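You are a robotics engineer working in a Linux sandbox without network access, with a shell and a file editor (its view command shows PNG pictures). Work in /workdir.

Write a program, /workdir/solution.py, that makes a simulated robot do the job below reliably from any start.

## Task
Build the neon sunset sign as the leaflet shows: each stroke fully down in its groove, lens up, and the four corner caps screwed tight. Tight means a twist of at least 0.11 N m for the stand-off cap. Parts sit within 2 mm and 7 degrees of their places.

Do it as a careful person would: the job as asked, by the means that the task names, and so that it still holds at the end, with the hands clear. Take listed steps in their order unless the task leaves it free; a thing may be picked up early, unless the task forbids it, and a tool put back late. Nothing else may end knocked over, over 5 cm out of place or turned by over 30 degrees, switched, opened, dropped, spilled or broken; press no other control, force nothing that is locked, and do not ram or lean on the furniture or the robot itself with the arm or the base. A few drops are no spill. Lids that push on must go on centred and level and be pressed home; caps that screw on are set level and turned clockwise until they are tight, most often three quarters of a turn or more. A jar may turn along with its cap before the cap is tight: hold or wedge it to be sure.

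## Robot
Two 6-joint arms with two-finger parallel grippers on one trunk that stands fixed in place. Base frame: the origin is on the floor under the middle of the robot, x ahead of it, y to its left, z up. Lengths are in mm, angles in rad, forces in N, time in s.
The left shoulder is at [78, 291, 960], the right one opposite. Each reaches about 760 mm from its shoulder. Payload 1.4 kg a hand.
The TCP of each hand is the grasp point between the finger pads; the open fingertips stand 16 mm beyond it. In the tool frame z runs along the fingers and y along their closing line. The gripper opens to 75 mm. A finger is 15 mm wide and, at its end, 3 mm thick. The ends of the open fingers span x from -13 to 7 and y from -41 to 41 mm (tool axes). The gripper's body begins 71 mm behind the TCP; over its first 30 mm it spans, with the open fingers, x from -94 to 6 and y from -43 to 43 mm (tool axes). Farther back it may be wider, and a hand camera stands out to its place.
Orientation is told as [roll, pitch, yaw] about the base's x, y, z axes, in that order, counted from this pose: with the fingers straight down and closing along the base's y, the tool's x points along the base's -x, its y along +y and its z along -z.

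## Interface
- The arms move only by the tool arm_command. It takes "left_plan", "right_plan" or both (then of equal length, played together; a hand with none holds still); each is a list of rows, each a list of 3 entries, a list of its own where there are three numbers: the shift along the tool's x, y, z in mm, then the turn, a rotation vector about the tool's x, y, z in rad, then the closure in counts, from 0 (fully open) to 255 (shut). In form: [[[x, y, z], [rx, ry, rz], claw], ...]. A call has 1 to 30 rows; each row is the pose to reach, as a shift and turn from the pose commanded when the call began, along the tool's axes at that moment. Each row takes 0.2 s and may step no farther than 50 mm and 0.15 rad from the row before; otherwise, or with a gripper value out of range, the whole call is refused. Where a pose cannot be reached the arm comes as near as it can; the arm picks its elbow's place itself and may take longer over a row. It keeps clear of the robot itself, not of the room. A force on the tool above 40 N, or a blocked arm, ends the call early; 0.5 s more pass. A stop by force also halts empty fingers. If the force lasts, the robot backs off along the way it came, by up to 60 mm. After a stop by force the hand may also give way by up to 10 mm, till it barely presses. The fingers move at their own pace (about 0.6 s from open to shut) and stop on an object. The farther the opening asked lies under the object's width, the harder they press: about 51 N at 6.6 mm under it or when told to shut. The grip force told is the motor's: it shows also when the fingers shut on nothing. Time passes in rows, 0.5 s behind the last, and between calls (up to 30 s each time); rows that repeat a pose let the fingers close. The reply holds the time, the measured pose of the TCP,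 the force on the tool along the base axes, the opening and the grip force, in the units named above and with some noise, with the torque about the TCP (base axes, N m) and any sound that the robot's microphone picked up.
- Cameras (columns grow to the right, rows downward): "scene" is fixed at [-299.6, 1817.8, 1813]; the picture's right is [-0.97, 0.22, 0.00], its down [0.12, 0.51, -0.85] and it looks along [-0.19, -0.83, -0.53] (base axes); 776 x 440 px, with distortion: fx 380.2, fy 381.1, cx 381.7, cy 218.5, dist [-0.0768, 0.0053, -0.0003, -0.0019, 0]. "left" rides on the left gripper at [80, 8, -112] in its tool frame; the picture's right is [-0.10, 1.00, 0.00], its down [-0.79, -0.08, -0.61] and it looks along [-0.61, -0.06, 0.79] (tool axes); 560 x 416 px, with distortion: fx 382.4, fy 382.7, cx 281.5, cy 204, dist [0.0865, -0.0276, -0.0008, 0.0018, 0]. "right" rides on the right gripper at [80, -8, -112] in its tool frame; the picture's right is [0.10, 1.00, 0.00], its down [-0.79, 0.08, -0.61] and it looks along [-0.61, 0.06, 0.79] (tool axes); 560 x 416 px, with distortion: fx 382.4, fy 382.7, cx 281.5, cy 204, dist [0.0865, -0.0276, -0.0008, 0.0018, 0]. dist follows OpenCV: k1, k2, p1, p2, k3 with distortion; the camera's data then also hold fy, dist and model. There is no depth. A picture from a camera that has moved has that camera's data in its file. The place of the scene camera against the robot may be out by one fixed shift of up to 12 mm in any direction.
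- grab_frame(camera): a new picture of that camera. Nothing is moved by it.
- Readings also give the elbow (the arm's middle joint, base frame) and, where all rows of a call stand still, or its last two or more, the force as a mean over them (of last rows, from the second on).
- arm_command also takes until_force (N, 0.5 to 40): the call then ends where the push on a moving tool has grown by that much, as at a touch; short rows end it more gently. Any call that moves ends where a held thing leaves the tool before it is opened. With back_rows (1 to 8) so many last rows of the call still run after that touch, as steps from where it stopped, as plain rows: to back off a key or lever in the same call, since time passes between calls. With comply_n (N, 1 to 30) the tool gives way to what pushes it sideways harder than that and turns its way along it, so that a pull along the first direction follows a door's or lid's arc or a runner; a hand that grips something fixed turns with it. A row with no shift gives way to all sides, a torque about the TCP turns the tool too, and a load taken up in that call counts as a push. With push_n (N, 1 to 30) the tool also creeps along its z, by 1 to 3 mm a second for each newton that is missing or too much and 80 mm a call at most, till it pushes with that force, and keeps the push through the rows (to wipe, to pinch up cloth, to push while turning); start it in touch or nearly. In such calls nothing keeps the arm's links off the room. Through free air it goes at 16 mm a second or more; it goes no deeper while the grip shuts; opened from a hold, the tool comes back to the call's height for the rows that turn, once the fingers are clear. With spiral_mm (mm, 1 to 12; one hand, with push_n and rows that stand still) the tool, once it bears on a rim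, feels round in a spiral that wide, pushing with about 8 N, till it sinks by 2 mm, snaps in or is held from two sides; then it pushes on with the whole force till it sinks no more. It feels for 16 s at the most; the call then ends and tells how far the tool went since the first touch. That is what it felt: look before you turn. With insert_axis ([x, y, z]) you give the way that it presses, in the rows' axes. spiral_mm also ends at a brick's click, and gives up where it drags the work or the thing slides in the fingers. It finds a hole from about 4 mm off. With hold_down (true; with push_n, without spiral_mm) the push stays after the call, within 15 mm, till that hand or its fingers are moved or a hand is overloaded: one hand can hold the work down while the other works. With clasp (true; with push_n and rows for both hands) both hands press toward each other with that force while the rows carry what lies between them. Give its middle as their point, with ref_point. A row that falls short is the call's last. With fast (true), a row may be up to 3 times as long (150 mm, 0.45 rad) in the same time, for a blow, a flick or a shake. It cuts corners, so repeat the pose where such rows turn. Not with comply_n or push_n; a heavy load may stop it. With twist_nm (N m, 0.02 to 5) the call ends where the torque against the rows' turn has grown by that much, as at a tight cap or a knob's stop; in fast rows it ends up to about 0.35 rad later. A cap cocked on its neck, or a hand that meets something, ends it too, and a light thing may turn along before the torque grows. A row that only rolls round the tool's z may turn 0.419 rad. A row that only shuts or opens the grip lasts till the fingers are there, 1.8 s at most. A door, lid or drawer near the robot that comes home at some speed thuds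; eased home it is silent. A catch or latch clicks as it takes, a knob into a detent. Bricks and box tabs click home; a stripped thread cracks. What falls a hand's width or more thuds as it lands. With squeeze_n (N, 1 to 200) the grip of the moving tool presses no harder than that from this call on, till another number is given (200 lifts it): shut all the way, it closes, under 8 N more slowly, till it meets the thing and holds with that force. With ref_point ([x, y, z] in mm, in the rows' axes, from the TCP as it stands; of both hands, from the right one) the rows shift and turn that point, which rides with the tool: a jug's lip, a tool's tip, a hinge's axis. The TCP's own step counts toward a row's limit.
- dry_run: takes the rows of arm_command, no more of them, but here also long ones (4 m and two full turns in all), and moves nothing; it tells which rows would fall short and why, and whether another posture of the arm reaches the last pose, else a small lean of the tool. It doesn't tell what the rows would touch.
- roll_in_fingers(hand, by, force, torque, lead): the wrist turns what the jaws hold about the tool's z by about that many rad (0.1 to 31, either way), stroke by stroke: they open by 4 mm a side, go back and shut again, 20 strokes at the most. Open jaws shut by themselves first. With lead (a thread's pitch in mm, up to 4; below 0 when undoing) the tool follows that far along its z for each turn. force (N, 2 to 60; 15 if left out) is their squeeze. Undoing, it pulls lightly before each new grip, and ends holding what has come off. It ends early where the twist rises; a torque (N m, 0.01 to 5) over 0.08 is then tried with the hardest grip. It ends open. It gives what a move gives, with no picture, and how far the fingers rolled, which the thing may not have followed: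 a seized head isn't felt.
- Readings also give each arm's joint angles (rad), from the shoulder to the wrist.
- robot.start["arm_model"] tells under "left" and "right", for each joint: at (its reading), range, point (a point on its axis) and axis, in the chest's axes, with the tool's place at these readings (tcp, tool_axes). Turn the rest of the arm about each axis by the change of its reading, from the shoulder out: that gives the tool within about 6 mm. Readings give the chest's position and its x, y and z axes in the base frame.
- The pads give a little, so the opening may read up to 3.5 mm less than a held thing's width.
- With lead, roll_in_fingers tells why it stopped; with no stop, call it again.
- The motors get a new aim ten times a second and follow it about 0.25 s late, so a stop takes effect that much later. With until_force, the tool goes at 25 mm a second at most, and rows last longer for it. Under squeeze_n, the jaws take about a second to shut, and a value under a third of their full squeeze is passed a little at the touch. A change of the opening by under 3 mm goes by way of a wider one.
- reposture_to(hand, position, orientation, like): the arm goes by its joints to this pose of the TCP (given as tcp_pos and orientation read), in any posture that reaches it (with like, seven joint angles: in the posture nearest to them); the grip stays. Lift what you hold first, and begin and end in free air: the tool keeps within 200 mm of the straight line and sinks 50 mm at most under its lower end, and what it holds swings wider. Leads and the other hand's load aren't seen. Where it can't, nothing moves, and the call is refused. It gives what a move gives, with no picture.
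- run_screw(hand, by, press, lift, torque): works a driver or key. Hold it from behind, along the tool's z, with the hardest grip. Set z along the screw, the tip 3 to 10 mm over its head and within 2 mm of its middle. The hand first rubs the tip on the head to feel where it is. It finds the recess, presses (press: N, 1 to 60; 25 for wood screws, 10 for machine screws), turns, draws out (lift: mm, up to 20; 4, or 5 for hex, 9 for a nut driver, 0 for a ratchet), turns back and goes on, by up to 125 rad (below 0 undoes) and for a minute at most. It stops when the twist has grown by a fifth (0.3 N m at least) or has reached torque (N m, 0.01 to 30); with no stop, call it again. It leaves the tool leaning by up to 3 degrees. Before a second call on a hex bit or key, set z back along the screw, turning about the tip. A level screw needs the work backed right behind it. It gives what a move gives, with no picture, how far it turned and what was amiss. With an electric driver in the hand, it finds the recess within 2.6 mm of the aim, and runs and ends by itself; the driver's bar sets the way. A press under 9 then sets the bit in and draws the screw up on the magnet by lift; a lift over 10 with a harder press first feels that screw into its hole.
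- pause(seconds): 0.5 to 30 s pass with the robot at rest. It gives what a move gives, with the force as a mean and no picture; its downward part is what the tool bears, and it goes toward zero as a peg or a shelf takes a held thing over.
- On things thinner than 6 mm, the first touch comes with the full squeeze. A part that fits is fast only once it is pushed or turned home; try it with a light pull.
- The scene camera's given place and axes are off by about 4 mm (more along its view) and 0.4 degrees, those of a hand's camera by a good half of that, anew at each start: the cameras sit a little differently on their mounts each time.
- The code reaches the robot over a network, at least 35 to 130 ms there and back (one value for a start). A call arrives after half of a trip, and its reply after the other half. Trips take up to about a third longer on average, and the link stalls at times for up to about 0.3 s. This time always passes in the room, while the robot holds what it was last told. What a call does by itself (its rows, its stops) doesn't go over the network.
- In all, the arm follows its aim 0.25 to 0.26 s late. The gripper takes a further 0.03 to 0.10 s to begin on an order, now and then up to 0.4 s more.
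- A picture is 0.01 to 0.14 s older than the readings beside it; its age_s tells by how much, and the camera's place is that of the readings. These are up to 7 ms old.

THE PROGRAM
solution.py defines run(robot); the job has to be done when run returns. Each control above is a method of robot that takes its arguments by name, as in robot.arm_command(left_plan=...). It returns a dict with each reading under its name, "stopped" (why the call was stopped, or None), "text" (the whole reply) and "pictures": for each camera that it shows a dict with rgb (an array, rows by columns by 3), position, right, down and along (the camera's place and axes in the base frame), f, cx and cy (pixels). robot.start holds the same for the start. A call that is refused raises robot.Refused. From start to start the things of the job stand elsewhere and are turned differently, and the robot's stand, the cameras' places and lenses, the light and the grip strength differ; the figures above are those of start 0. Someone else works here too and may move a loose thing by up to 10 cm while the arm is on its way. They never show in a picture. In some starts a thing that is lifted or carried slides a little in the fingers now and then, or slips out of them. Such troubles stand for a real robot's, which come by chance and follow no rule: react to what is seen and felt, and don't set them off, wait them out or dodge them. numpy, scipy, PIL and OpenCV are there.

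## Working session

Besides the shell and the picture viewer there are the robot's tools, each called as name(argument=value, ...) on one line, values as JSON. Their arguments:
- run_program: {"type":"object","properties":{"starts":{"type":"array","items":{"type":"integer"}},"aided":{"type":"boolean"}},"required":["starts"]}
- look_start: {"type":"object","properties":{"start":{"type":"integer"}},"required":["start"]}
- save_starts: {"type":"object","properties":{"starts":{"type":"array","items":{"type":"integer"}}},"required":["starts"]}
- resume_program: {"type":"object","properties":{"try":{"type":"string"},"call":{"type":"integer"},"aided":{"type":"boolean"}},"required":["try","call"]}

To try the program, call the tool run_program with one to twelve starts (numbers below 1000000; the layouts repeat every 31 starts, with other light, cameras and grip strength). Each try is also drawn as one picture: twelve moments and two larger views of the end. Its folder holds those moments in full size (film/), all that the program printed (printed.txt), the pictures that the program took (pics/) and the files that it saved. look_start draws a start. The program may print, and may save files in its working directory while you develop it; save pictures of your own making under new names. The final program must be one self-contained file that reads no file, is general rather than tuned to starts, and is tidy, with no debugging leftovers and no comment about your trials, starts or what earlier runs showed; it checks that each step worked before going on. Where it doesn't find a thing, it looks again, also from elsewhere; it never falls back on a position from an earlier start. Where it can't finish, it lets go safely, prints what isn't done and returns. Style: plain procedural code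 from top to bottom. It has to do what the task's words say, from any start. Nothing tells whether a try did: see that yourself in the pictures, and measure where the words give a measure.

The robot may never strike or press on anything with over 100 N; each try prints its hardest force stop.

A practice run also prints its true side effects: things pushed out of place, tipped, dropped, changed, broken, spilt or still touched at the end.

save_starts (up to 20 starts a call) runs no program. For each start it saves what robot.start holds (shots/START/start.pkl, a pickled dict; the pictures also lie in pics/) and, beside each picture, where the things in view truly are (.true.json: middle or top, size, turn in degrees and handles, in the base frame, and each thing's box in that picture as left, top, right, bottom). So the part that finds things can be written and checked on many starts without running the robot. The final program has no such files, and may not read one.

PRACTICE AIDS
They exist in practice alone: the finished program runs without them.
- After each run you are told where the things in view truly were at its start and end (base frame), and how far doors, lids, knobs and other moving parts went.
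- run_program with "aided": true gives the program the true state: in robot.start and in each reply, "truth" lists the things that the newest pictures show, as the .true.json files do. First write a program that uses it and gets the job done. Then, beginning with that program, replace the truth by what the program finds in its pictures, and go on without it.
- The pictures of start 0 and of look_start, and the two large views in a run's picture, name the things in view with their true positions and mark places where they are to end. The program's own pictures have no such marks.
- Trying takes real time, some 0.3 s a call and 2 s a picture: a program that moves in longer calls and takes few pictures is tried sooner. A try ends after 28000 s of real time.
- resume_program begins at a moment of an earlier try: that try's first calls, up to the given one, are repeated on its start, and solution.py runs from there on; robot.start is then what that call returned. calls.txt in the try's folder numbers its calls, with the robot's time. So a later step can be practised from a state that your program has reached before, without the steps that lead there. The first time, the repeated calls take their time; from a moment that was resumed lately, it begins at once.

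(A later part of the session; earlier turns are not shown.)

```bash
cd /workdir/dev; cat src/p7_a_look.py src/p7_b_handle.py
```

```text
# ---------------------------------------------------------------- looking again

def known(kind):
    return [thing for thing in WORLD['things'] if thing['kind'] == kind]


def forget(thing):
    WORLD['things'] = things_but(thing)


def nearer_hand(point):
    return min(HANDS, key=lambda hand: norm(point - SHOULDER[hand]))


def visit(hand, T):
    """A view from this pose, with the other arm out of the way."""
    park(OTHER[hand])
    travel(hand, T, SHUT)
    return look(hand)


def views_of(point, distance, first=None):
    """Views of a point, one after the other, from ever other sides."""
    first = first or nearer_hand(point)
    for hand, roll, tilt in ((first, 0, 0), (first, 60, 10), (OTHER[first], 0, 10), (first, -60, 10)):
        T = view_pose(hand, point, distance, roll * SIDE[hand], tilt)
        if T is not None:
            yield visit(hand, T)


def close_views(hand, T, degrees):
    """Close views of a thing at the pose T from about these directions in its frame, then from farther off."""
    maps, poses = height_maps(), []
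    for off in np.radians([0, 25, -25, 50, -50]):
        for yaw in yaw_of(T) + np.radians(degrees) + off:
            for tilt in np.radians([15, 25, 33]):
                at = tool_pose(T[:3, 3] + [-12 * math.cos(yaw), -12 * math.sin(yaw), 62], yaw, tilt)
                if ease(hand, at) > 0.03 and clearance(maps, at, hand_points(hand, 50)) > 15:
                    poses.append((3 * abs(off) + norm(turn_of(inverse(tool(hand)) @ at)), yaw, at))
                    break
    while poses:
        _, yaw, at = min(poses, key=lambda entry: entry[0])
        poses = [entry for entry in poses if abs(wrap(entry[1] - yaw)) > 0.6]
        park(OTHER[hand])
        travel(hand, at, claw_for(50))
        yield look(hand)
    yield from views_of(T[:3, 3], 220)


def loose_pixels(view):
    """The free pixels less those of the strokes and caps that are in place."""
    board, mask = WORLD['board'], view['free'].copy()
    for groove in WORLD['filled']:
        mask[silhouette(view, GROOVES[groove][0], board @ seat_of(groove), 3) > 0] = 0
    for stud in WORLD['capped']:
        mask[silhouette(view, 'cap', pose(stud_place(stud) + [0, 0, 2]), 5) > 0] = 0
    return mask


def without_grooves(view, mask):
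    """A mask less the empty grooves, whose floors look like white strokes."""
    mask = mask.copy()
    for groove, (kind, *_) in enumerate(GROOVES):
        pixels = project(view, apply(WORLD['board'] @ seat_of(groove), MESHES[kind][:, [1, 9]] + [0, 0, 1]))
        if groove not in WORLD['filled'] and at_pixels(view['free'], pixels).any():
            cv2.polylines(mask, [np.int32(pixels[:, 0]), np.int32(pixels[:, 1])], False, 0, 3)
            cv2.fillPoly(mask, [np.int32(np.vstack([pixels[:, 0], pixels[::-1, 1]]))], 0)
    return mask


def take_in(view, kind):
    """Notes a thing of this kind that the view shows and that isn't known yet; True if there is one."""
    mask, beside_board = loose_pixels(view), off_board(view)
    loose = dict(view, free=without_grooves(view, mask) if COLOUR_OF[kind] == 'white' else mask)
    kinds = [other for other, colour in COLOUR_OF.items() if colour == COLOUR_OF[kind]]
    wanted = kinds if COLOUR_OF[kind] == 'yellow' else [kind]
    fits = (find_things(loose, kinds, TABLE_Z, lambda place: on_open_table(place) and beside_board(place))
            + find_things(loose, kinds, BOARD_Z, lambda place: not beside_board(place)))
    log('  take_in', kind, [(f['kind'], f['pose'][:3, 3].round().tolist(), round(float(f['score']), 2)) for f in fits])  #DBG
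    new = [fit for fit in fits if fit['kind'] in wanted and fit['score'] > 0.42
           and all(norm((fit['pose'] - thing['pose'])[:2, 3]) > 13 for other in wanted for thing in known(other))]
    if new:
        fit = max(new, key=lambda fit: fit['score'])
        on_board = fit['pose'][2, 3] > TABLE_Z + 15
        WORLD['things'].append(new_thing(fit['kind'], levelled(fit['pose'], BOARD_Z if on_board else TABLE_Z), on_board))
    return bool(new)


def search(kind, near):
    """Looks for a missing thing, first near a place and then all over the table."""
    log('SEARCH', kind, near)  #DBG
    if any(take_in(view, kind) for view in views_of(near, 270)):
        return True
    locate_board()
    WORLD['searches'] += 1
    aside = (0, 0, 0, 9 * (WORLD['searches'] % 3 - 1), 0)
    poses = [(hand, within_reach(hand, mirrored_pose(hand, *np.add(spot, aside)))) for hand in HANDS for spot in SURVEY]
    poses.sort(key=lambda entry: (entry[0] != nearer_hand(near), norm(entry[1][:2, 3] - near[:2]) // 150))
    return any(take_in(visit(hand, T), kind) for hand, T in poses)


def see_board(view, near, hidden=0):
    """Measures where the board lies as this hand sees it in this posture; False if it isn't seen."""
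    board, about = WORLD['board'], pose((near[0], near[1], BOARD_Z))
    view = dict(view, free=view['free'] & (1 - hidden))
    fit = fit_board(view, inverse(view['camera']) @ board,
                    stiffness=stiffness_about(board, about, (3, 3, 1.0, 0.004, 0.004, 0.02)))
    if fit:  #DBG
        d = inverse(about) @ view['camera'] @ fit['relative'] @ inverse(board) @ about  #DBG
        log('  board', d[:3, 3], np.degrees(turn_of(d)), fit['hits'], fit['share'])  #DBG
    if not fit or fit['hits'] < 30 or fit['share'] < 0.52:
        return False
    WORLD['board'] = view['camera'] @ fit['relative']
    return True


def see_stud(view, stud):
    """Shifts the board's place so that a bare stud is where it shows, bright on the dark board."""
    T, run = WORLD['board'] @ pose((*STUDS[stud], 0)), np.arange(-24, 25) / 4
    body, about = (silhouette(view, 'stud', T, margin) for margin in (0, 4))
    ground = np.zeros(body.shape, np.uint8)
    fill_hull(ground, project(view, apply(WORLD['board'], np.c_[(BOARD_HALF - 4) * np.sign(STUDS), np.zeros(4)])))
    ground &= view['free'] & (1 - held_pixels(view))
    shifts = np.dstack([*np.meshgrid(run, run), np.zeros((len(run),) * 2)]).reshape(-1, 3)
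    middle = apply(T, (0, 0, STUD_HEIGHT / 2))
    moves = project(view, middle + shifts) - project(view, middle)
    pixels, inside = np.argwhere(about)[:, ::-1], body[about > 0] > 0
    dark = at_pixels(ground, pixels)
    if dark.sum() < 50:
        return
    shade = view['smooth'][..., :2].sum(2)
    bright = np.float32(ground * (np.clip(5 * (shade / np.median(shade[about & ground > 0][~inside[dark]]) - 1.1), 0, 1) - 0.5))
    scores = sample(bright, pixels + moves[:, None]) @ (2.0 * inside - 1) / (0.5 * len(pixels))
    log('  stud', stud, shifts[scores.argmax()] @ WORLD['board'][:3, :3], scores.max())  #DBG
    if scores.max() > 0.45:
        WORLD['board'] = shifted(WORLD['board'], shifts[scores.argmax()])


def locate_board(hand=None):
    """Finds the board anew, from views of the whole of it; False if it isn't found."""
    board = WORLD['board']
    for count, view in enumerate(views_of(board[:3, 3], 280, hand)):
        view = dict(view, free=view['free'] & (1 - held_pixels(view)))
        fit = search_board(view, board[:2, 3], 135, yaw_of(board) + np.radians(np.arange(-45, 46, 3)) * (1 + count // 2))
        T = fit and view['camera'] @ fit['relative']
        log('  locate', fit and (fit['hits'], round(float(fit['share']), 2), T[:3, 3].round(1).tolist(), round(math.degrees(yaw_of(T)), 1), round(lean_of(T), 1)), true_board())  #DBG
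        if fit and fit['hits'] > 130 and abs(T[2, 3] - BOARD_Z) < 8 and lean_of(T) < 3:
            WORLD['board'] = levelled(T, BOARD_Z)
            return True
    return False


# ---------------------------------------------------------------- picking up and putting down

def holding(hand):
    held = ARM[hand]['held']
    return held is not None and -4.5 < ARM[hand]['width'] - GRASPS[held['kind']]['width'][held['grasp']] < 3


def held_pose(hand):
    return tool(hand) @ ARM[hand]['held']['grip']


def held_pixels(view):
    held = ARM[view['hand']]['held']
    return silhouette(view, held['kind'], held_pose(view['hand']), 4) if held else 0


def close_spread(thing):
    return np.diag(1 / np.square([30, 30, 1.5 if thing['askew'] else 0.7, 0.003, 0.003, 0.001 if thing['kind'] == 'cap' else 1.0]))


def refit(view, thing, reaches=(10, 7, 5, 3, 2)):
    """Corrects a thing's pose from close by; False if it isn't there as it was thought to be."""
    kind, T = thing['kind'], thing['pose']
    fit = fit_thing(view, kind, T, close_spread(thing), reaches)
    if fit:  #DBG
        log('  refit', kind, (fit['pose'] - T)[:3, 3], math.degrees(wrap(yaw_of(fit['pose']) - yaw_of(T))), fit['hits'], fit['share'], fit['miss'])  #DBG
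    if not fit or fit['share'] < 0.35:
        return thing['askew'] and overlap(view, kind, T)[0] > 0.35
    if COLOUR_OF[kind] == 'yellow' and fit['miss'] > 0.6 and not thing['askew']:
        rival = ray_fit(view, 'fallen ray' if kind == 'ray' else 'ray', fit['pose'], close_spread(thing))
        if rival and rival['miss'] < fit['miss'] - 0.2:
            return False
    thing['pose'] = fit['pose']
    return True


WALLS = {kind: stroke_mesh(kind, np.array([(side, z) for side in (4, -4) for z in (4, 6, 8, 10, 11)]), 0.5).reshape(-1, 3)
         for kind in LINES}


def squared_up(kind, grip, width):
    """A thing's pose in the tool's frame once the closing pads have turned and centred it."""
    if kind not in WALLS:
        return shifted(grip, (0, -grip[1, 3], 0))
    for _ in range(2):
        x, y, z = apply(grip, WALLS[kind]).T
        touched = (z < TIP[2]) & (x < FINGER[0, 1]) & (x > np.interp(-z, -FINGER[:, 0], FINGER[:, 2])) & (np.abs(y) < width / 2 + 8)
        if touched.sum() > 3:
            points = np.c_[x, y, z][touched]
            turns = [turned(np.eye(4), angle * grip[:3, 2], points.mean(0)) for angle in np.radians(np.arange(-12, 12.1, 0.25))]
            turn = min(turns, key=lambda turn: np.ptp(apply(turn, points)[:, 1]))
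            across = apply(turn, points)[:, 1]
            grip = shifted(turn @ grip, (0, -(across.max() + across.min()) / 2, 0))
    return grip


def see_grip(view):
    """Measures how the held thing lies in the fingers; False if it has slid there too far for that."""
    held, at = ARM[view['hand']]['held'], true_pose(view['hand'], view['joints'])
    T, pads, mesh = at @ held['taken'], at @ pose(TIP), MESHES[held['kind']]
    firm, slid = (fit_thing(view, held['kind'], T, stiffness_about(T, pads, spread), reaches) for spread, reaches in (
        ((0.2, 0.2, 0.03, 0.001, 0.001, 0.002), (5, 3, 2, 2)), ((1, 0.2, 0.3, 0.001, 0.02, 0.002), (12, 9, 6, 4, 3, 2, 2))))
    log('  grip', *[fit and ((inverse(at) @ fit['pose'] - held['taken'])[:3, 3].round(1).tolist(), round(float(fit['share']), 2), round(float(fit['miss']), 2)) for fit in (firm, slid)])  #DBG
    if (slid and slid['miss'] < min(firm['miss'] - 0.35 if firm else 1.0, 1.0)
            and norm(apply(slid['pose'], mesh) - apply(T, mesh)).mean() > 2.2):
        held['grip'] = held['taken'] = inverse(at) @ slid['pose']
        log('SLID')  #DBG
    elif slid and held['kind'] == 'cap' and slid['miss'] < min(firm['miss'] if firm else 1.0, 1.0):
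        held['grip'] = inverse(at) @ slid['pose']
    elif firm and firm['share'] > 0.4:
        held['grip'] = inverse(at) @ firm['pose']
    inner = cv2.erode(silhouette(view, held['kind'], at @ held['grip']), np.ones((3, 3), np.uint8)) & view['free']
    shown = (inner & colour_mask(view, COLOUR_OF[held['kind']])).sum() / max(inner.sum(), 1)
    log('  shown', shown, held.get('shown'), 'SLIPPED' if shown <= held.get('shown', 0) - 0.35 else '')  #DBG
    return shown > held.setdefault('shown', shown) - 0.35


def let_go(hand, room):
    """Opens the fingers by this much, and wider where there is space for that, and leaves upward."""
    unload(hand)
    maps, width, held = height_maps(), ARM[hand]['width'] + room, ARM[hand]['held']
    if held:
        draw_thing(maps[0], held['kind'], held_pose(hand))
    for _ in range(3):
        width += 3 * (clearance(maps, raised(tool(hand), 4), hand_points(hand, width + 7)) > 0)
    set_grip(hand, width)
    ARM[hand]['held'] = None
    rise(hand, 38)


def find_dropped(hand):
    """Looks for the thing that this hand has lost."""
    kind, below = ARM[hand]['held']['kind'], apply(tool(hand), TIP) * [1, 1, 0] + [0, 0, TABLE_Z + 15]
    log('DROPPED', kind, below, ARM[hand]['width'])  #DBG
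    ARM[hand]['held'] = None
    set_grip(hand, ARM[hand]['width'] + PICK_ROOM)
    rise(hand, 30)
    search(kind, below)


def pick(plan):
    """Takes a thing as planned; False, with what is known brought up to date, where that fails."""
    hand, thing, grasp = plan['hand'], plan['thing'], plan['grasp']
    kind, (degrees, wider, _) = thing['kind'], SKEWS[plan['skew']]
    table, hold = GRASPS[kind], skewed(kind, grasp, degrees)
    opening = table['width'][grasp] + PICK_ROOM + wider + 6 * thing['askew']
    park(OTHER[hand])
    travel(hand, within_reach(hand, raised(thing['pose'] @ hold, 40)), claw_for(opening))
    for height, reaches, allowed in ((40, (10, 7, 5, 3, 2), 12), (15, (6, 4, 3, 2), 5)):
        if height < 40:
            settle(hand, raised(thing['pose'] @ hold, height), 3, 5, 0.03, 2)
        view, expected = look(hand), thing['pose']
        if not refit(view, thing, reaches):
            forget(thing)
            if not take_in(view, kind):
                search(kind, expected[:3, 3])
            return False
        if norm((thing['pose'] - expected)[:3, 3]) > allowed or abs(wrap(yaw_of(thing['pose']) - yaw_of(expected))) > 0.25:
            return False
    goal = thing['pose'] @ hold
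    if settle(hand, goal, 2.2, 1.2, 0.025) or norm(miss_of(hand, goal)[0] * [1, 1, 1.6]) < 4.5:
        set_grip(hand, 0, squeeze_n=200)
    grip = squared_up(kind, inverse(tool(hand)) @ goal @ inverse(table['pose'][grasp]), table['width'][grasp])
    ARM[hand]['held'] = dict(thing, grasp=grasp, grip=grip, taken=grip)
    log('closed', ARM[hand]['width'], WORLD['reply'][hand + '_grasp_force'], 'level', thing['pose'][2, 3], 'miss', miss_of(hand, goal)[0])  #DBG
    if not holding(hand):
        blame(thing, hand, grasp)
        let_go(hand, max(4, opening - ARM[hand]['width']))
        return False
    forget(thing)
    see_grip(look(hand))
    return True


def carry(hand, T):
    """Brings the held thing to the pose T; False, after a search for it, if it is lost on the way."""
    park(OTHER[hand])
    for _ in range(2):
        if travel(hand, within_reach(hand, T @ inverse(ARM[hand]['held']['grip']))) or not holding(hand):
            break
    if not holding(hand):
        find_dropped(hand)
    return holding(hand)


def put_down(hand, place):
    """Sets the held thing down on the table."""
    held = ARM[hand]['held']
    if not carry(hand, raised(place, 9)):
        return
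    see_grip(look(hand))
    goal, lag = place @ inverse(held['grip']), lag_of(hand)
    drive(hand, [pushing(hand, raised(goal, height), apply(goal, TIP), (0, 0, -force), lag)
                 for height, force in ((5, 0), (2, 0), (-1, 0.5), (-3, 1.2), (-3, 1.2))])
    log('DOWN', held['kind'], (held_pose(hand) - place)[:3, 3])  #DBG
    thing = dict(new_thing(held['kind'], levelled(held_pose(hand), TABLE_Z)), moves=held['moves'] + 1, troubles=held['troubles'])
    let_go(hand, PICK_ROOM)
    WORLD['things'].append(thing)


def any_grasp(kind):
    return {hand: GRASPS[kind]['cost'] for hand in HANDS}


def set_aside(hand, onward=None):
    """Puts the held thing on a free place, from where it can be taken by a grasp of low onward cost."""
    held = ARM[hand]['held']
    grasps = np.arange(len(GRASPS[held['kind']]['cost']))
    first = {other: np.where((grasps == held['grasp']) & (other == hand), 0, np.inf) for other in HANDS}
    plan = staging_plan(held, first, onward or any_grasp(held['kind'])) or staging_plan(held, first, first)
    put_down(hand, plan['place'] if plan else held['pose'])


def move_away(thing, avoid):
    """Takes a thing to a place outside of an area of the map; False if no way to do that is seen."""
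    maps = height_maps()
    picks = {hand: pick_costs(hand, thing, maps) for hand in HANDS}
    plan = staging_plan(thing, {hand: picks[hand][0] for hand in HANDS}, any_grasp(thing['kind']), avoid)
    log('AWAY', thing['kind'], thing['pose'][:2, 3], plan and plan['place'][:2, 3])  #DBG
    if plan and pick(dict(plan, thing=thing, skew=picks[plan['hand']][1][plan['grasp']])):
        put_down(plan['hand'], plan['place'])
    return plan is not None


def can_pick(thing, maps):
    return any(np.isfinite(pick_costs(hand, thing, maps)[0]).any() for hand in HANDS)


# ---------------------------------------------------------------- getting at what lies too far off or too close to others

# The jib serves as a rake.  This is its corner, with x along its long side and its foot turned back toward y.
HOOK = flat_pose(*-LINE_MIDDLES['jib'], 0, math.atan2(*-LINES['jib'][0][::-1]))
# The steps of a pull with it, in its own frame; the hand rises as it comes in.
RAKE_STROKE = 70.0
RAKE_STEPS = np.array([HOOK @ pose((-RAKE_STROKE * share, 0, 0), (0, 0.25 * share, 0)) @ inverse(HOOK)
                       for share in np.linspace(0.1, 1, 10)])


def outline_of(thing):
    return apply(thing['pose'], MESHES[thing['kind']][::2, ::5].reshape(-1, 3))


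def gap_to_board(boards, points):
    """How far some points lie outside of the board at these poses, at the least."""
    local = (points - boards[..., None, :3, 3]) @ boards[..., :3, :2]
    return (np.abs(local) - BOARD_HALF).max(-1).min(-1)


def raking_ways(hand, thing, maps):
    """For each grasp of the jib the cost of hooking it behind a thing, and the jib's pose for that."""
    table, line = GRASPS['jib'], apply(thing['pose'], MESHES[thing['kind']].mean(1)) * [1, 1, 0]
    costs, places = np.full(len(table['cost']), np.inf), np.zeros(table['pose'].shape)
    middle, points = line.mean(0), line[2:-2:max(2, len(line) // 8)] if len(line) > 8 else line[:1]
    outward = (middle - SHOULDER[hand])[:2]
    if (thing['kind'] == 'jib' or any(GROOVES[groove][0] == 'jib' for groove in WORLD['filled'])
            or norm(outward) < 600 or hand != nearer_hand(middle)):
        return costs, places
    # With the hook raised a little the hand leans more, and so reaches farther.
    hooks, awkward = map(np.array, zip(*[
        (pose((0, 0, max(3, 1.5 + 72 * lean)), (0, 0, math.atan2(outward[1], outward[0]) + turn))
         @ pose((0.67 * aside + short, -aside, 0), (0, -lean, 0)) @ inverse(HOOK),
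         aside / 30 + abs(short - 18) / 20 + abs(turn) + 25 * lean)
        for turn in np.radians(range(-30, 31, 10)) for aside in range(14, 31, 4)
        for short in (12, 15, 18, 23, 30) for lean in (0, 0.035, 0.07)]))
    poses = np.concatenate([shifted(hooks, point + [0, 0, TABLE_Z]) for point in points])
    penalties = np.concatenate([awkward + norm(point - middle) / 15 for point in points])
    outline = stroke_mesh('jib', np.array([[8.0, 0], [4, 0], [0, 0], [-4, 0], [-8, 0]])).reshape(-1, 3)
    free = clearance(maps[:1] * 2, poses, (outline, outline[:1] + [0, 0, 4])) > 1
    poses, penalties, holds = poses[free], penalties[free], inverse(HOOK) @ table['pose']
    for grasp in np.nonzero(((holds @ [*TIP, 1])[:, 0] < -50) & (holds[:, 0, 2] > 0.5) & free.any())[0]:
        best = np.argsort(penalties + reach_costs(hand, poses @ table['pose'][grasp]))[:600]
        start, later = (pose_costs(hand, poses[best] @ step @ table['pose'][grasp], np.full(len(best), 12), maps)
                        for step in (np.eye(4), RAKE_STEPS[2]))
        total = penalties[best] + start + 0.1 * later
        costs[grasp], places[grasp] = total.min(), poses[best[total.argmin()]]
    return costs, places


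def rake(thing):
    """Draws a thing nearer, with the loose jib for a hook; False where that can't be done."""
    def finish(hand, _):
        return raking_ways(hand, thing, height_maps(things_but(*known('jib'))))[0] - 3

    hand = nearer_hand(thing['pose'][:3, 3])
    pull = RAKE_STROKE * unit((SHOULDER[hand] - thing['pose'][:3, 3]) * [1, 1, 0])
    if gap_to_board(WORLD['board'], outline_of(thing) + pull) < 0 or not np.isfinite(finish(hand, None)).any():
        return False
    if fetch('jib', finish) is None:
        return False
    held, seen = ARM[hand]['held'], thing['pose']
    place = raking_ways(hand, thing, height_maps())[1][held['grasp']]
    log('RAKE', thing['kind'], seen[:2, 3], place[:3, 3], lean_of(place))  #DBG
    if carry(hand, raised(place, 24)):
        view = look(hand)
        see_grip(view)
        if refit(dict(view, free=view['free'] & (1 - held_pixels(view))), thing):
            place, hold = shifted(place, (thing['pose'] - seen)[:3, 3]), inverse(held['grip'])
            settle(hand, within_reach(hand, place @ hold), 3, 2.5, 0.03, 3)
            look(hand)  #DBG
            lag = lag_of(hand)
            drive(hand, [pushing(hand, T, T[:3, 3], np.zeros(3), lag) for T in place @ RAKE_STEPS @ hold])
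            look(hand)  #DBG
            drive(hand, [shifted(aim(hand), -0.08 * pull)])
            rise(hand, 35)
            thing['pose'] = shifted(thing['pose'], 0.8 * pull)
        set_aside(hand)
        forget(thing)
        search(thing['kind'], thing['pose'][:3, 3])
    return True


def room_for(thing, maps):
    """Points on a hand that takes a thing in the best way, or else rakes it in; None if neither can be done."""
    kind, ways = thing['kind'], []
    for hand in HANDS:
        costs, skews = pick_costs(hand, thing, maps)
        ways.append((costs.min(), hand, thing['pose'] @ skewed(kind, costs.argmin(), SKEWS[skews[costs.argmin()]][0])))
        costs, places = raking_ways(hand, thing, maps)
        ways.append((100 + costs.min(), hand, places[costs.argmin()] @ GRASPS['jib']['pose'][costs.argmin()]))
    cost, hand, T = min(ways, key=lambda way: way[0])
    return apply(T, np.vstack(hand_points(hand, 44))) if np.isfinite(cost) else None


def clear_round(thing):
    """Moves away a neighbour that keeps the hands from a thing; False if that wouldn't help."""
    room = room_for(thing, height_maps([thing]))
    if room is None:
        return False
    area = np.zeros(MAP_SHAPE, np.uint8)
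    fill_hull(area, cells_of(np.vstack([room[room[:, 2] < thing['pose'][2, 3] + 28], outline_of(thing)])))
    near, avoid = cv2.dilate(area, disc(22)), cv2.dilate(area, disc(60))
    others = [other for other in things_but(thing) if at_pixels(near, cells_of(outline_of(other))).any()]
    others.sort(key=lambda other: not can_pick(thing, height_maps(things_but(other))))
    return any(move_away(other, avoid) for other in others)
```

```bash
cd /workdir/dev; cat src/p7_c_board.py src/p7_e_cap.py src/p8_main.py src/dbg.py
```

```text
# ---------------------------------------------------------------- moving the board

EASY_RADIUS, NEAREST_STUD, STUD_OPENING = 503.0, 275.0, 24.0
STUD_POINTS = np.c_[STUDS, np.zeros(4)]


def hover(hand, goal, claw=None):
    """Brings the held thing, or else the TCP, to goal() and measures the board; the view, or None after a slip."""
    for attempt in range(3):
        WORLD['board'], held = levelled(WORLD['board'], BOARD_Z), ARM[hand]['held']
        if not held:
            park(OTHER[hand])
            travel(hand, within_reach(hand, goal()), claw)
        elif not carry(hand, goal()):
            return None
        view = look(hand)
        if held and not see_grip(view) and held['moves'] < 3:
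            return None
        if see_board(view, goal()[:3, 3], held_pixels(view)) or attempt == 2:
            return view
        locate_board(hand)


def board_distance(A, B):
    """How far the studs lie apart, in the mean, between poses of the board."""
    return norm(STUD_POINTS @ np.swapaxes((A - B)[..., :3, :3], -1, -2) + (A - B)[..., None, :3, 3]).mean(-1)


def board_goal():
    """The best place for the board: its studs in easy reach, and no loose thing shut in by it."""
    board = levelled(WORLD['board'], BOARD_Z)
    boards = np.array([board] + [flat_pose(board[0, 3] + x, board[1, 3] + y, BOARD_Z, yaw_of(board) + yaw)
                                 for x in range(-225, 76, 15) for y in range(-180, 181, 15)
                                 for yaw in np.radians(range(-48, 49, 8))])
    studs = STUD_POINTS @ np.swapaxes(boards[:, :3, :3], 1, 2) + boards[:, None, :3, 3]
    radii = np.minimum(*[norm((studs - SHOULDER[hand])[..., :2]) for hand in HANDS])
    costs = np.maximum(radii - EASY_RADIUS, 0).sum(1) / 10
    rim = box_points((*-BOARD_HALF - 20, 0), (*BOARD_HALF + 20, 1), 30)[::2]
    cells = np.rint(cells_of(rim @ np.swapaxes(boards[:, :3, :3], 1, 2) + boards[:, None, :3, 3]))
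    fits = at_pixels(WORLD['table'] & (WORLD['fixtures'] <= TABLE_Z), cells).all(1) & (studs[..., 0].min(1) > NEAREST_STUD)
    costs[1:] += np.where(fits, 3 + board_distance(boards, board) / 60, np.inf)[1:]
    for thing in WORLD['things']:
        if not thing['askew']:
            costs[1:] += 0.6 * (gap_to_board(boards, outline_of(thing)) < 34)[1:]
            shut_in = room_for(thing, height_maps([thing])) is None
            room = room_for(thing, height_maps([thing], with_board=False)) if shut_in else None
            if room is not None:
                costs += 25 * (gap_to_board(boards, room[room[:, 2] < BOARD_Z + 22][::3]) < 28)
    return boards[costs.argmin()]


def dragged(board, stud, shift):
    """Where the board comes to lie when one of its studs is drawn by this shift."""
    for _ in range(8):
        lever = np.cross([0, 0, 1], board[:3, :3] @ STUD_POINTS[stud]) / norm(STUDS[stud])
        slide = np.linalg.solve(np.eye(3) + np.outer(lever, lever), shift / 8)
        board = flat_pose(*board[:3, 3] + slide, yaw_of(board) + lever @ slide / norm(STUDS[stud]))
    return board


def pull_board(goal):
    """Draws the board by a bare stud toward a pose; False if no pull would bring it nearer."""
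    board, maps, table, pulls = levelled(WORLD['board'], BOARD_Z), height_maps(), GRASPS['cap'], []
    for stud in set(range(len(STUDS))) - WORLD['capped']:
        shift = apply(goal, STUD_POINTS[stud]) - apply(board, STUD_POINTS[stud])
        shift *= min(1, 75 / (norm(shift) + 1e-6))
        gain = board_distance(board, goal) - board_distance(dragged(board, stud, shift), goal)
        holds = shifted(table['pose'], stud_place(stud) - [0, 0, 1.5])
        for hand in HANDS if gain > 4 else ():
            costs = table['cost'] + pose_costs(hand, holds, np.full(len(holds), STUD_OPENING), maps) + pose_costs(
                hand, shifted(holds, shift), np.full(len(holds), 8), (WORLD['fixtures'],) * 2)
            pulls.append((costs.min() - gain / 6, stud, hand, costs.argmin(), shift.tolist()))
    cost, stud, hand, grasp, shift = min(pulls, default=[np.inf] * 5)
    if not np.isfinite(cost):
        return False

    def hold():
        return shifted(table['pose'][grasp], stud_place(stud) - [0, 0, 1.5])

    log('PULL', stud, hand, np.array(shift), 'tilt', round(math.degrees(TILTS[grasp % len(TILTS)])))  #DBG
    hover(hand, lambda: raised(hold(), 24), claw_for(STUD_OPENING))
    if board_distance(levelled(WORLD['board'], BOARD_Z), board) > 15:
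        return True
    settle(hand, hold(), 2.5, 1.8, 0.04, 4)
    lag = lag_of(hand)
    set_grip(hand, 0, squeeze_n=30)
    start = tool(hand)
    if 2 < ARM[hand]['width'] < 9:
        path = [shifted(start, share * np.array(shift)) for share in np.linspace(0, 1, 12)]
        drive(hand, [pushing(hand, T, apply(T, TIP), 4 * unit(np.array(shift)), lag) for T in path])
    log('  pulled', ARM[hand]['width'], apply(tool(hand), TIP) - apply(start, TIP), WORLD['reply'][hand + '_force'])  #DBG
    WORLD['board'] = dragged(board, stud, (apply(tool(hand), TIP) - apply(start, TIP)) * [1, 1, 0])
    log('  foreseen', WORLD['board'][:2, 3], math.degrees(yaw_of(WORLD['board'])))  #DBG
    let_go(hand, STUD_OPENING - 6)
    locate_board(hand)
    return True


def arrange_board():
    """Moves the board where that is needed, having cleared its way; False if it stays where it is."""
    locate_board()
    start, goal = levelled(WORLD['board'], BOARD_Z), board_goal()
    log('ARRANGE', start[:2, 3], math.degrees(yaw_of(start)), goal[:2, 3], math.degrees(yaw_of(goal)))  #DBG
    if board_distance(start, goal) < 10:
        return False
    boards = np.array([blend(start, goal, share) for share in np.linspace(0, 1, 6)])
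    way, stuck = np.max([board_footprint(T, 25) for T in boards], 0), []
    for _ in range(2 * len(WORLD['things'])):
        things = [thing for thing in things_but(*stuck)
                  if gap_to_board(boards, outline_of(thing)).min() < min(32, gap_to_board(start, outline_of(thing)) - 3)]
        if not things:
            break
        if not move_away(things[0], way):
            stuck.append(things[0])
    for _ in range(10):
        if board_distance(levelled(WORLD['board'], BOARD_Z), goal) < 12 or not pull_board(goal):
            break
    return board_distance(levelled(WORLD['board'], BOARD_Z), start) > 8


# ---------------------------------------------------------------- fetching

def fetch(kind, finish):
    """Gets a thing into a hand that can bring it to its goal, at the cost finish(hand, maps); the hand, or None."""
    arranged, righting = False, kind == 'ray'
    for _ in range(16):
        if righting and known('fallen ray'):
            righting = stand_up()
            continue
        if not known(kind):
            if kind == 'fallen ray' or not search(kind, WORLD['board'][:3, 3]):
                return None
            continue
        askew = [thing for thing in known(kind) if thing['askew']]
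        maps = height_maps(things_but(*askew))
        costs = {hand: finish(hand, maps) for hand in HANDS}
        awkward = min((costs[hand] + GRASPS[kind]['cost']).min() for hand in HANDS) > 7
        plan = plan_for(askew or known(kind), costs)
        log('PLAN', kind, plan and (plan['hand'], round(float(plan['cost']), 1), plan['thing']['pose'][:3, 3].round().tolist(), 'tilt', round(180 - lean_of(GRASPS[kind]['pose'][plan['grasp']])), 'skew', int(plan['skew']), plan['place'][:2, 3].tolist() if 'place' in plan else ''))  #DBG
        if plan is None and any(clear_round(thing) or rake(thing) for thing in known(kind) if not can_pick(thing, maps)):
            continue
        if (plan is None or awkward and not askew) and not arranged:
            arranged = True
            if arrange_board():
                continue
        if plan is None:
            return None
        if pick(plan):
            if 'place' not in plan:
                return plan['hand']
            put_down(plan['hand'], plan['place'])
    return None


def tell_sides(thing):
    """Looks along a fallen ray, from either end, to tell its lens from its foot."""
    flip, for_flip = flat_pose(0, 0, 0, math.pi), 0.0
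    for _, view in zip(range(3), close_views(nearer_hand(thing['pose'][:3, 3]), thing['pose'], (0, 180))):
        fits = [ray_fit(view, 'fallen ray', thing['pose'] @ T, close_spread(thing), (0,)) for T in (np.eye(4), flip)]
        log('  fallen', [fit and round(float(fit['miss']), 2) for fit in fits], true_near(thing['pose'][:3, 3]))  #DBG
        if all(fits) and min(fit['miss'] for fit in fits) < 0.85:
            thing['pose'], for_flip = fits[0]['pose'], for_flip + fits[0]['miss'] - fits[1]['miss']
        if abs(for_flip) > 0.25:
            break
    thing['pose'] = thing['pose'] @ (flip if for_flip > 0 else np.eye(4))


def stand_up():
    """Takes a fallen ray by its ends and sets it on its foot; False if it can't be taken."""
    for thing in known('fallen ray'):
        tell_sides(thing)
    hand = fetch('fallen ray', lambda hand, maps: GRASPS['fallen ray']['righting'])
    if hand is None:
        return not known('fallen ray')
    held, holds = ARM[hand]['held'], GRASPS['ray']['pose']
    grip = held['grip'] @ FALL
    grasp = np.argmin(((holds - inverse(grip))[:, :3, :3] ** 2).sum((1, 2)))
    log('STAND UP', hand, np.degrees(turn_of(grip @ pose() @ holds[grasp])))  #DBG
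    # The wrist turns as far as the table lets it; the ray drops through the last few degrees.
    grip[:3, :3] = holds[grasp, :3, :3].T
    ARM[hand]['held'] = dict(new_thing('ray', levelled(held['pose'], TABLE_Z)), grasp=grasp, grip=grip, taken=grip)
    rise(hand, 45)
    set_aside(hand)
    return True


# ---------------------------------------------------------------- screwing a cap on

CAP_OPENING = 2 * CAP_RADIUS + 8
TIGHT_TWIST = 0.17
# Where a cap comes down on its stud, along the tool's heading and across it, and the sizes of a rub's steps.
CAP_TAPS = [(0, 0, 0), (-2.5, 0, 0), (2.5, 0, 0), (0, 2.5, 0), (0, -2.5, 0)]
RUB = (0.4, 0.6, 0.8, 1, 1, 1, 1, 1, 1, 0.85, 0.7, 0.55, 0.4, 0.2, 0)


def press_on(hand, stud, heading):
    """Sets the held cap down on a stud and rubs it round there; True if the stud went into it."""
    held = ARM[hand]['held']

    def goal(place):
        return flat_pose(*stud_place(stud) + place, heading - heading_of(inverse(held['grip'])))

    def cap_place():
        return held_pose(hand)[:3, 3] - stud_place(stud)

    def step(place, force=(0, 0, 0)):
        return pushing(hand, goal(place) @ inverse(held['grip']), stud_place(stud) + place, force, lag)

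    def sinks_at(spot):
        drive(hand, [step((*spot, STUD_HEIGHT + 3 - 4 * share), (0, 0, -2 * share ** 2)) for share in (0.3, 0.6, 0.85, 1)])
        log('  C tap', cap_place())  #DBG
        middle, top = spot, max(cap_place()[2], STUD_HEIGHT - 1)
        # A cap that bears on the stud drifts off as it is rubbed round; each rub makes up for the last one's drift.
        for force in (1.6, 2.2, 2.8):
            if cap_place()[2] < top - 2.2 or norm(cap_place()[:2]) > 9:
                break
            drive(hand, [step((*middle, top - 1), (force * size * math.cos(turn), force * size * math.sin(turn), -2))
                         for size, turn in zip(RUB, np.arange(len(RUB)) * math.pi / 3)])
            log('  C rub', middle, cap_place())  #DBG
            middle = middle + np.clip(spot - cap_place()[:2], -5, 5)
        return cap_place()[2] < top - 2.2

    ahead = pose(turn=(0, 0, heading))
    for _ in range(2):
        view = hover(hand, lambda: goal(apply(ahead, (8, 0, STUD_HEIGHT + 13))))
        if not view:
            return False
        see_stud(view, stud)
        lag = lag_of(hand)
        for spot in apply(ahead, CAP_TAPS)[:, :2]:
            drive(hand, [step((*spot, STUD_HEIGHT + height)) for height in (10, 7, 5, 4, 3.3, 3)])
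            log('  C near', spot, cap_place())  #DBG
            lag = lag_of(hand)
            if sinks_at(spot):
                x, y, _ = cap_place()
                drive(hand, [step((x, y, 3), (*force, -3)) for force in ((1.5, 0), (0, 1.5), (-1.5, 0), (0, -1.5), (0, 0))])
                log('  C final', cap_place())  #DBG
                if 1.0 < cap_place()[2] < STUD_HEIGHT - 2.8 and norm(cap_place()[:2]) < 6:
                    return holding(hand)
                break
            drive(hand, [step((*spot, STUD_HEIGHT + height)) for height in (0, 3, 7)])
        log('NOT ON')  #DBG
        unload(hand)
    return False


def cap_pixels(view, stud):
    return silhouette(view, 'cap', pose(stud_place(stud) + [0, 0, 3]), 6)


def tighten(hand, stud):
    """Turns a cap until two strokes running have met the twist of a tight one: whether they did, and the angle."""
    way = turning_way(hand, stud, height_maps())
    if way is None:
        return False, 0.0
    first, last = way['middle'] + way['sweep'] / 2, way['middle'] - way['sweep'] / 2
    log('TURNING', stud, hand, np.degrees([way['tilt'], way['sweep']]))  #DBG

    def hold(heading):
        return hold_at(stud_place(stud) + [0, 0, 3], heading, way['tilt'])

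    def heading():
        return way['middle'] + wrap(heading_of(tool(hand)) - way['middle'])

    def arc_to(end, step):
        return [hold(angle) for angle in np.linspace(heading(), end, math.ceil(abs(end - heading()) / step) + 2)[1:]]

    total, stops, misses, unseen = 0.0, 0, 0, 0.0
    hover(hand, lambda: raised(hold(first), 25), claw_for(CAP_OPENING + 4))
    while stops < 2 and total < 12 * math.pi and misses < 4:
        if unseen > 7:
            view, unseen = look(hand), 0
            see_board(view, stud_place(stud), cap_pixels(view, stud))
            log('  cap', true_near(stud_place(stud)), true_board())  #DBG
        anchor(hand)
        settle(hand, hold(first), 2.5, 3.5, 0.1, 2)
        set_grip(hand, 0, squeeze_n=35)
        start, gripped = heading(), ARM[hand]['width'] > 2 * CAP_RADIUS - 5
        ran = gripped and drive(hand, arc_to(last, 0.13), twist_nm=TIGHT_TWIST)
        angle, gripped = start - heading(), ARM[hand]['width'] > 2 * CAP_RADIUS - 5
        log('TURN', ran, math.degrees(angle), math.degrees(total), miss_of(hand, hold(heading()))[0], ARM[hand]['width'], WORLD['reply'][hand + '_grasp_force'])  #DBG
        total, unseen = total + max(angle, 0.2), unseen + angle
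        stops = 0 if ran or not gripped else stops + 1 if angle < 0.6 else 1
        set_grip(hand, CAP_OPENING)
        if not gripped:
            misses += 1
            rise(hand, 25)
            hover(hand, lambda: raised(hold(first), 25))
        elif stops < 2:
            drive(hand, arc_to(first, 0.28), fast=True)
    rise(hand, 38)
    return stops == 2, total


def cap_height(hand, stud):
    """How high a cap's foot stands over the board; None if no cap is seen on the stud."""
    def views():
        yield look(hand)
        yield from close_views(hand, pose(stud_place(stud)), range(0, 360, 60))

    for _, view in zip(range(4), views()):
        seen = see_board(view, stud_place(stud), cap_pixels(view, stud))
        fit = fit_thing(view, 'cap', pose(stud_place(stud) + [0, 0, 2.5]),
                        np.diag(1 / np.square([0.03, 0.03, 10, 0.001, 0.001, 0.001])), (8, 5, 3, 2))
        log('  cap height', seen, fit and (round(fit['pose'][2, 3] - stud_place(stud)[2], 1), round(fit['share'], 2)), true_near(stud_place(stud)))  #DBG
        if seen and fit and fit['share'] > 0.45:
            return fit['pose'][2, 3] - stud_place(stud)[2]
    return None


def build_cap(stud):
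    def finish(hand, maps):
        return stud_costs(hand, stud, maps)

    for _ in range(4):
        hand = fetch('cap', finish)
        if hand is None:
            return
        way = turning_way(hand, stud, height_maps())
        if not (way and press_on(hand, stud, way['middle'])):
            if holding(hand):
                give_back(hand, finish)
            continue
        let_go(hand, RELEASE_ROOM + 3)
        if cap_height(hand, stud) is None and any(take_in(view, 'cap') for view in views_of(stud_place(stud), 240)):
            continue
        total = 0.0
        for _ in range(3):
            (tight, angle), height = tighten(hand, stud), cap_height(hand, stud)
            total += angle
            if tight and (total > 6 * math.pi or height is None or height < 1.6):
                WORLD['tight'].add(stud)
                break
        WORLD['capped'].add(stud)
        return


# ---------------------------------------------------------------- the job

def rake_in_far_things():
    """While the jib is still loose, draws in what is out of the hands' reach."""
    for _ in range(10):
        far = [thing for thing in WORLD['things'] if not can_pick(thing, height_maps([thing]))]
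        if not far or not (any(clear_round(thing) or rake(thing) for thing in far) or arrange_board()):
            return


def mend_strokes():
    """Checks all strokes that are in, and sets those in again that have come up."""
    for groove in unseated_grooves():
        note_unseated(groove)
        build_stroke(groove)


def build_sign():
    """Does the leaflet's steps in their order, and ends at the first one that can't be done."""
    if not survey():
        return
    arrange_board()
    for groove, (kind, *_) in enumerate(GROOVES):
        log('GROOVE', groove, kind)  #DBG
        if kind == 'jib':
            rake_in_far_things()
        if not build_stroke(groove):
            log('FAILED', groove)  #DBG
            continue  #DBG
            return
    mend_strokes()
    arrange_board()
    for stud in sorted(range(len(STUDS)), key=lambda stud: -stud_place(stud)[0]):
        log('STUD', stud)  #DBG
        build_cap(stud)
    mend_strokes()


def hands_clear():
    for hand in HANDS:
        if holding(hand):
            set_aside(hand)
        park(hand)


def run(robot):
    begin(robot)
    try:  #DBG
        work(robot)  #DBG
    finally:  #DBG
        dump()  #DBG
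def work(robot):  #DBG
    for step in (build_sign, hands_clear):
        try:
            step()
        except robot.Refused as refusal:
            print('The robot refused a move:', refusal)
    undone = [f'{kind} (step {groove + 1})' for groove, (kind, *_) in enumerate(GROOVES) if groove not in WORLD['filled']]
    undone += [f'cap {stud + 1}' for stud in range(len(STUDS)) if stud not in WORLD['tight']]
    print('Not done: ' + ', '.join(undone) if undone else 'The sign is built.')

import pickle, time, copy  #DBG
VIEWS = []  #DBG
TRACE = []  #DBG
def log(*a):  #DBG
    line = ' '.join(str(x) for x in ['[%.0f c%d v%d]' % (WORLD.get('time', 0), WORLD.get('calls', 0), len(VIEWS) - 1)] + [np.round(x, 2).tolist() if isinstance(x, (np.ndarray, float, np.floating)) else x for x in a])  #DBG
    open('log.txt', 'a').write(line + '\n')  #DBG
def trace(tag, reply, plans):  #DBG
    TRACE.append((tag, {k: v for k, v in reply.items() if k not in ('pictures', 'truth')}, {h: ARM[h]['aim'].copy() for h in HANDS}))  #DBG
    WORLD['calls'] = WORLD.get('calls', 0) + 1  #DBG
    extra = [l for l in reply['text'].split('\n') if l and not l.startswith(('left_', 'right_', 'chest', 't:', 'stops so far')) and 'joints allow' not in l]  #DBG
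    if extra: log('TEXT', *extra)  #DBG
def snapshot():  #DBG
    return copy.deepcopy(dict(arm={h: dict(ARM[h], held=ARM[h]['held'] and dict(ARM[h]['held'], view=None)) for h in HANDS}, world={k: v for k, v in WORLD.items() if k not in ('robot', 'table', 'unseen', 'fixtures', 'misses', 'reply', 'truth', 'views')}))  #DBG
def keep_view(view, picture):  #DBG
    WORLD['calls'] = WORLD.get('calls', 0) + 1  #DBG
    view['n'] = len(VIEWS)  #DBG
    s = snapshot()  #DBG
    for h in HANDS: s['arm'][h]['sights'] = [0] * len(s['arm'][h]['sights'])  #DBG
    VIEWS.append(dict(hand=view['hand'], joints=view['joints'], width=view['width'], picture={k: v for k, v in picture.items() if k != 'rgb'}, state=s, truth=WORLD.get('truth')))  #DBG
def dump():  #DBG
    pickle.dump(dict(views=VIEWS, trace=TRACE, arm={h: dict(ARM[h], held=None) for h in HANDS}, world={k: v for k, v in WORLD.items() if k not in ('robot', 'views')}), open('dump.pkl', 'wb'))  #DBG
def off_seat(T, groove, board=None):  #DBG
    d = inverse((WORLD['board'] if board is None else board) @ seat_of(groove)) @ T  #DBG
    if d[0, 0] < 0: d = pose(turn=(0, 0, math.pi)) @ d  #DBG
    return np.r_[d[:3, 3], np.degrees(turn_of(d))]  #DBG
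def true_near(place):  #DBG
    things = [t for t in WORLD.get('truth') or [] if 'board' not in t['name']]  #DBG
    t = min(things, key=lambda t: norm(np.array(t['centre']) - place), default=None)  #DBG
    return t and (t['name'], t['centre'], t.get('yaw'), t.get('tilt'), t.get('foot_top_z'))  #DBG
def true_board():  #DBG
    return [(t['centre'][:2], t['yaw']) for t in WORLD.get('truth') or [] if 'board' in t['name']]  #DBG
```

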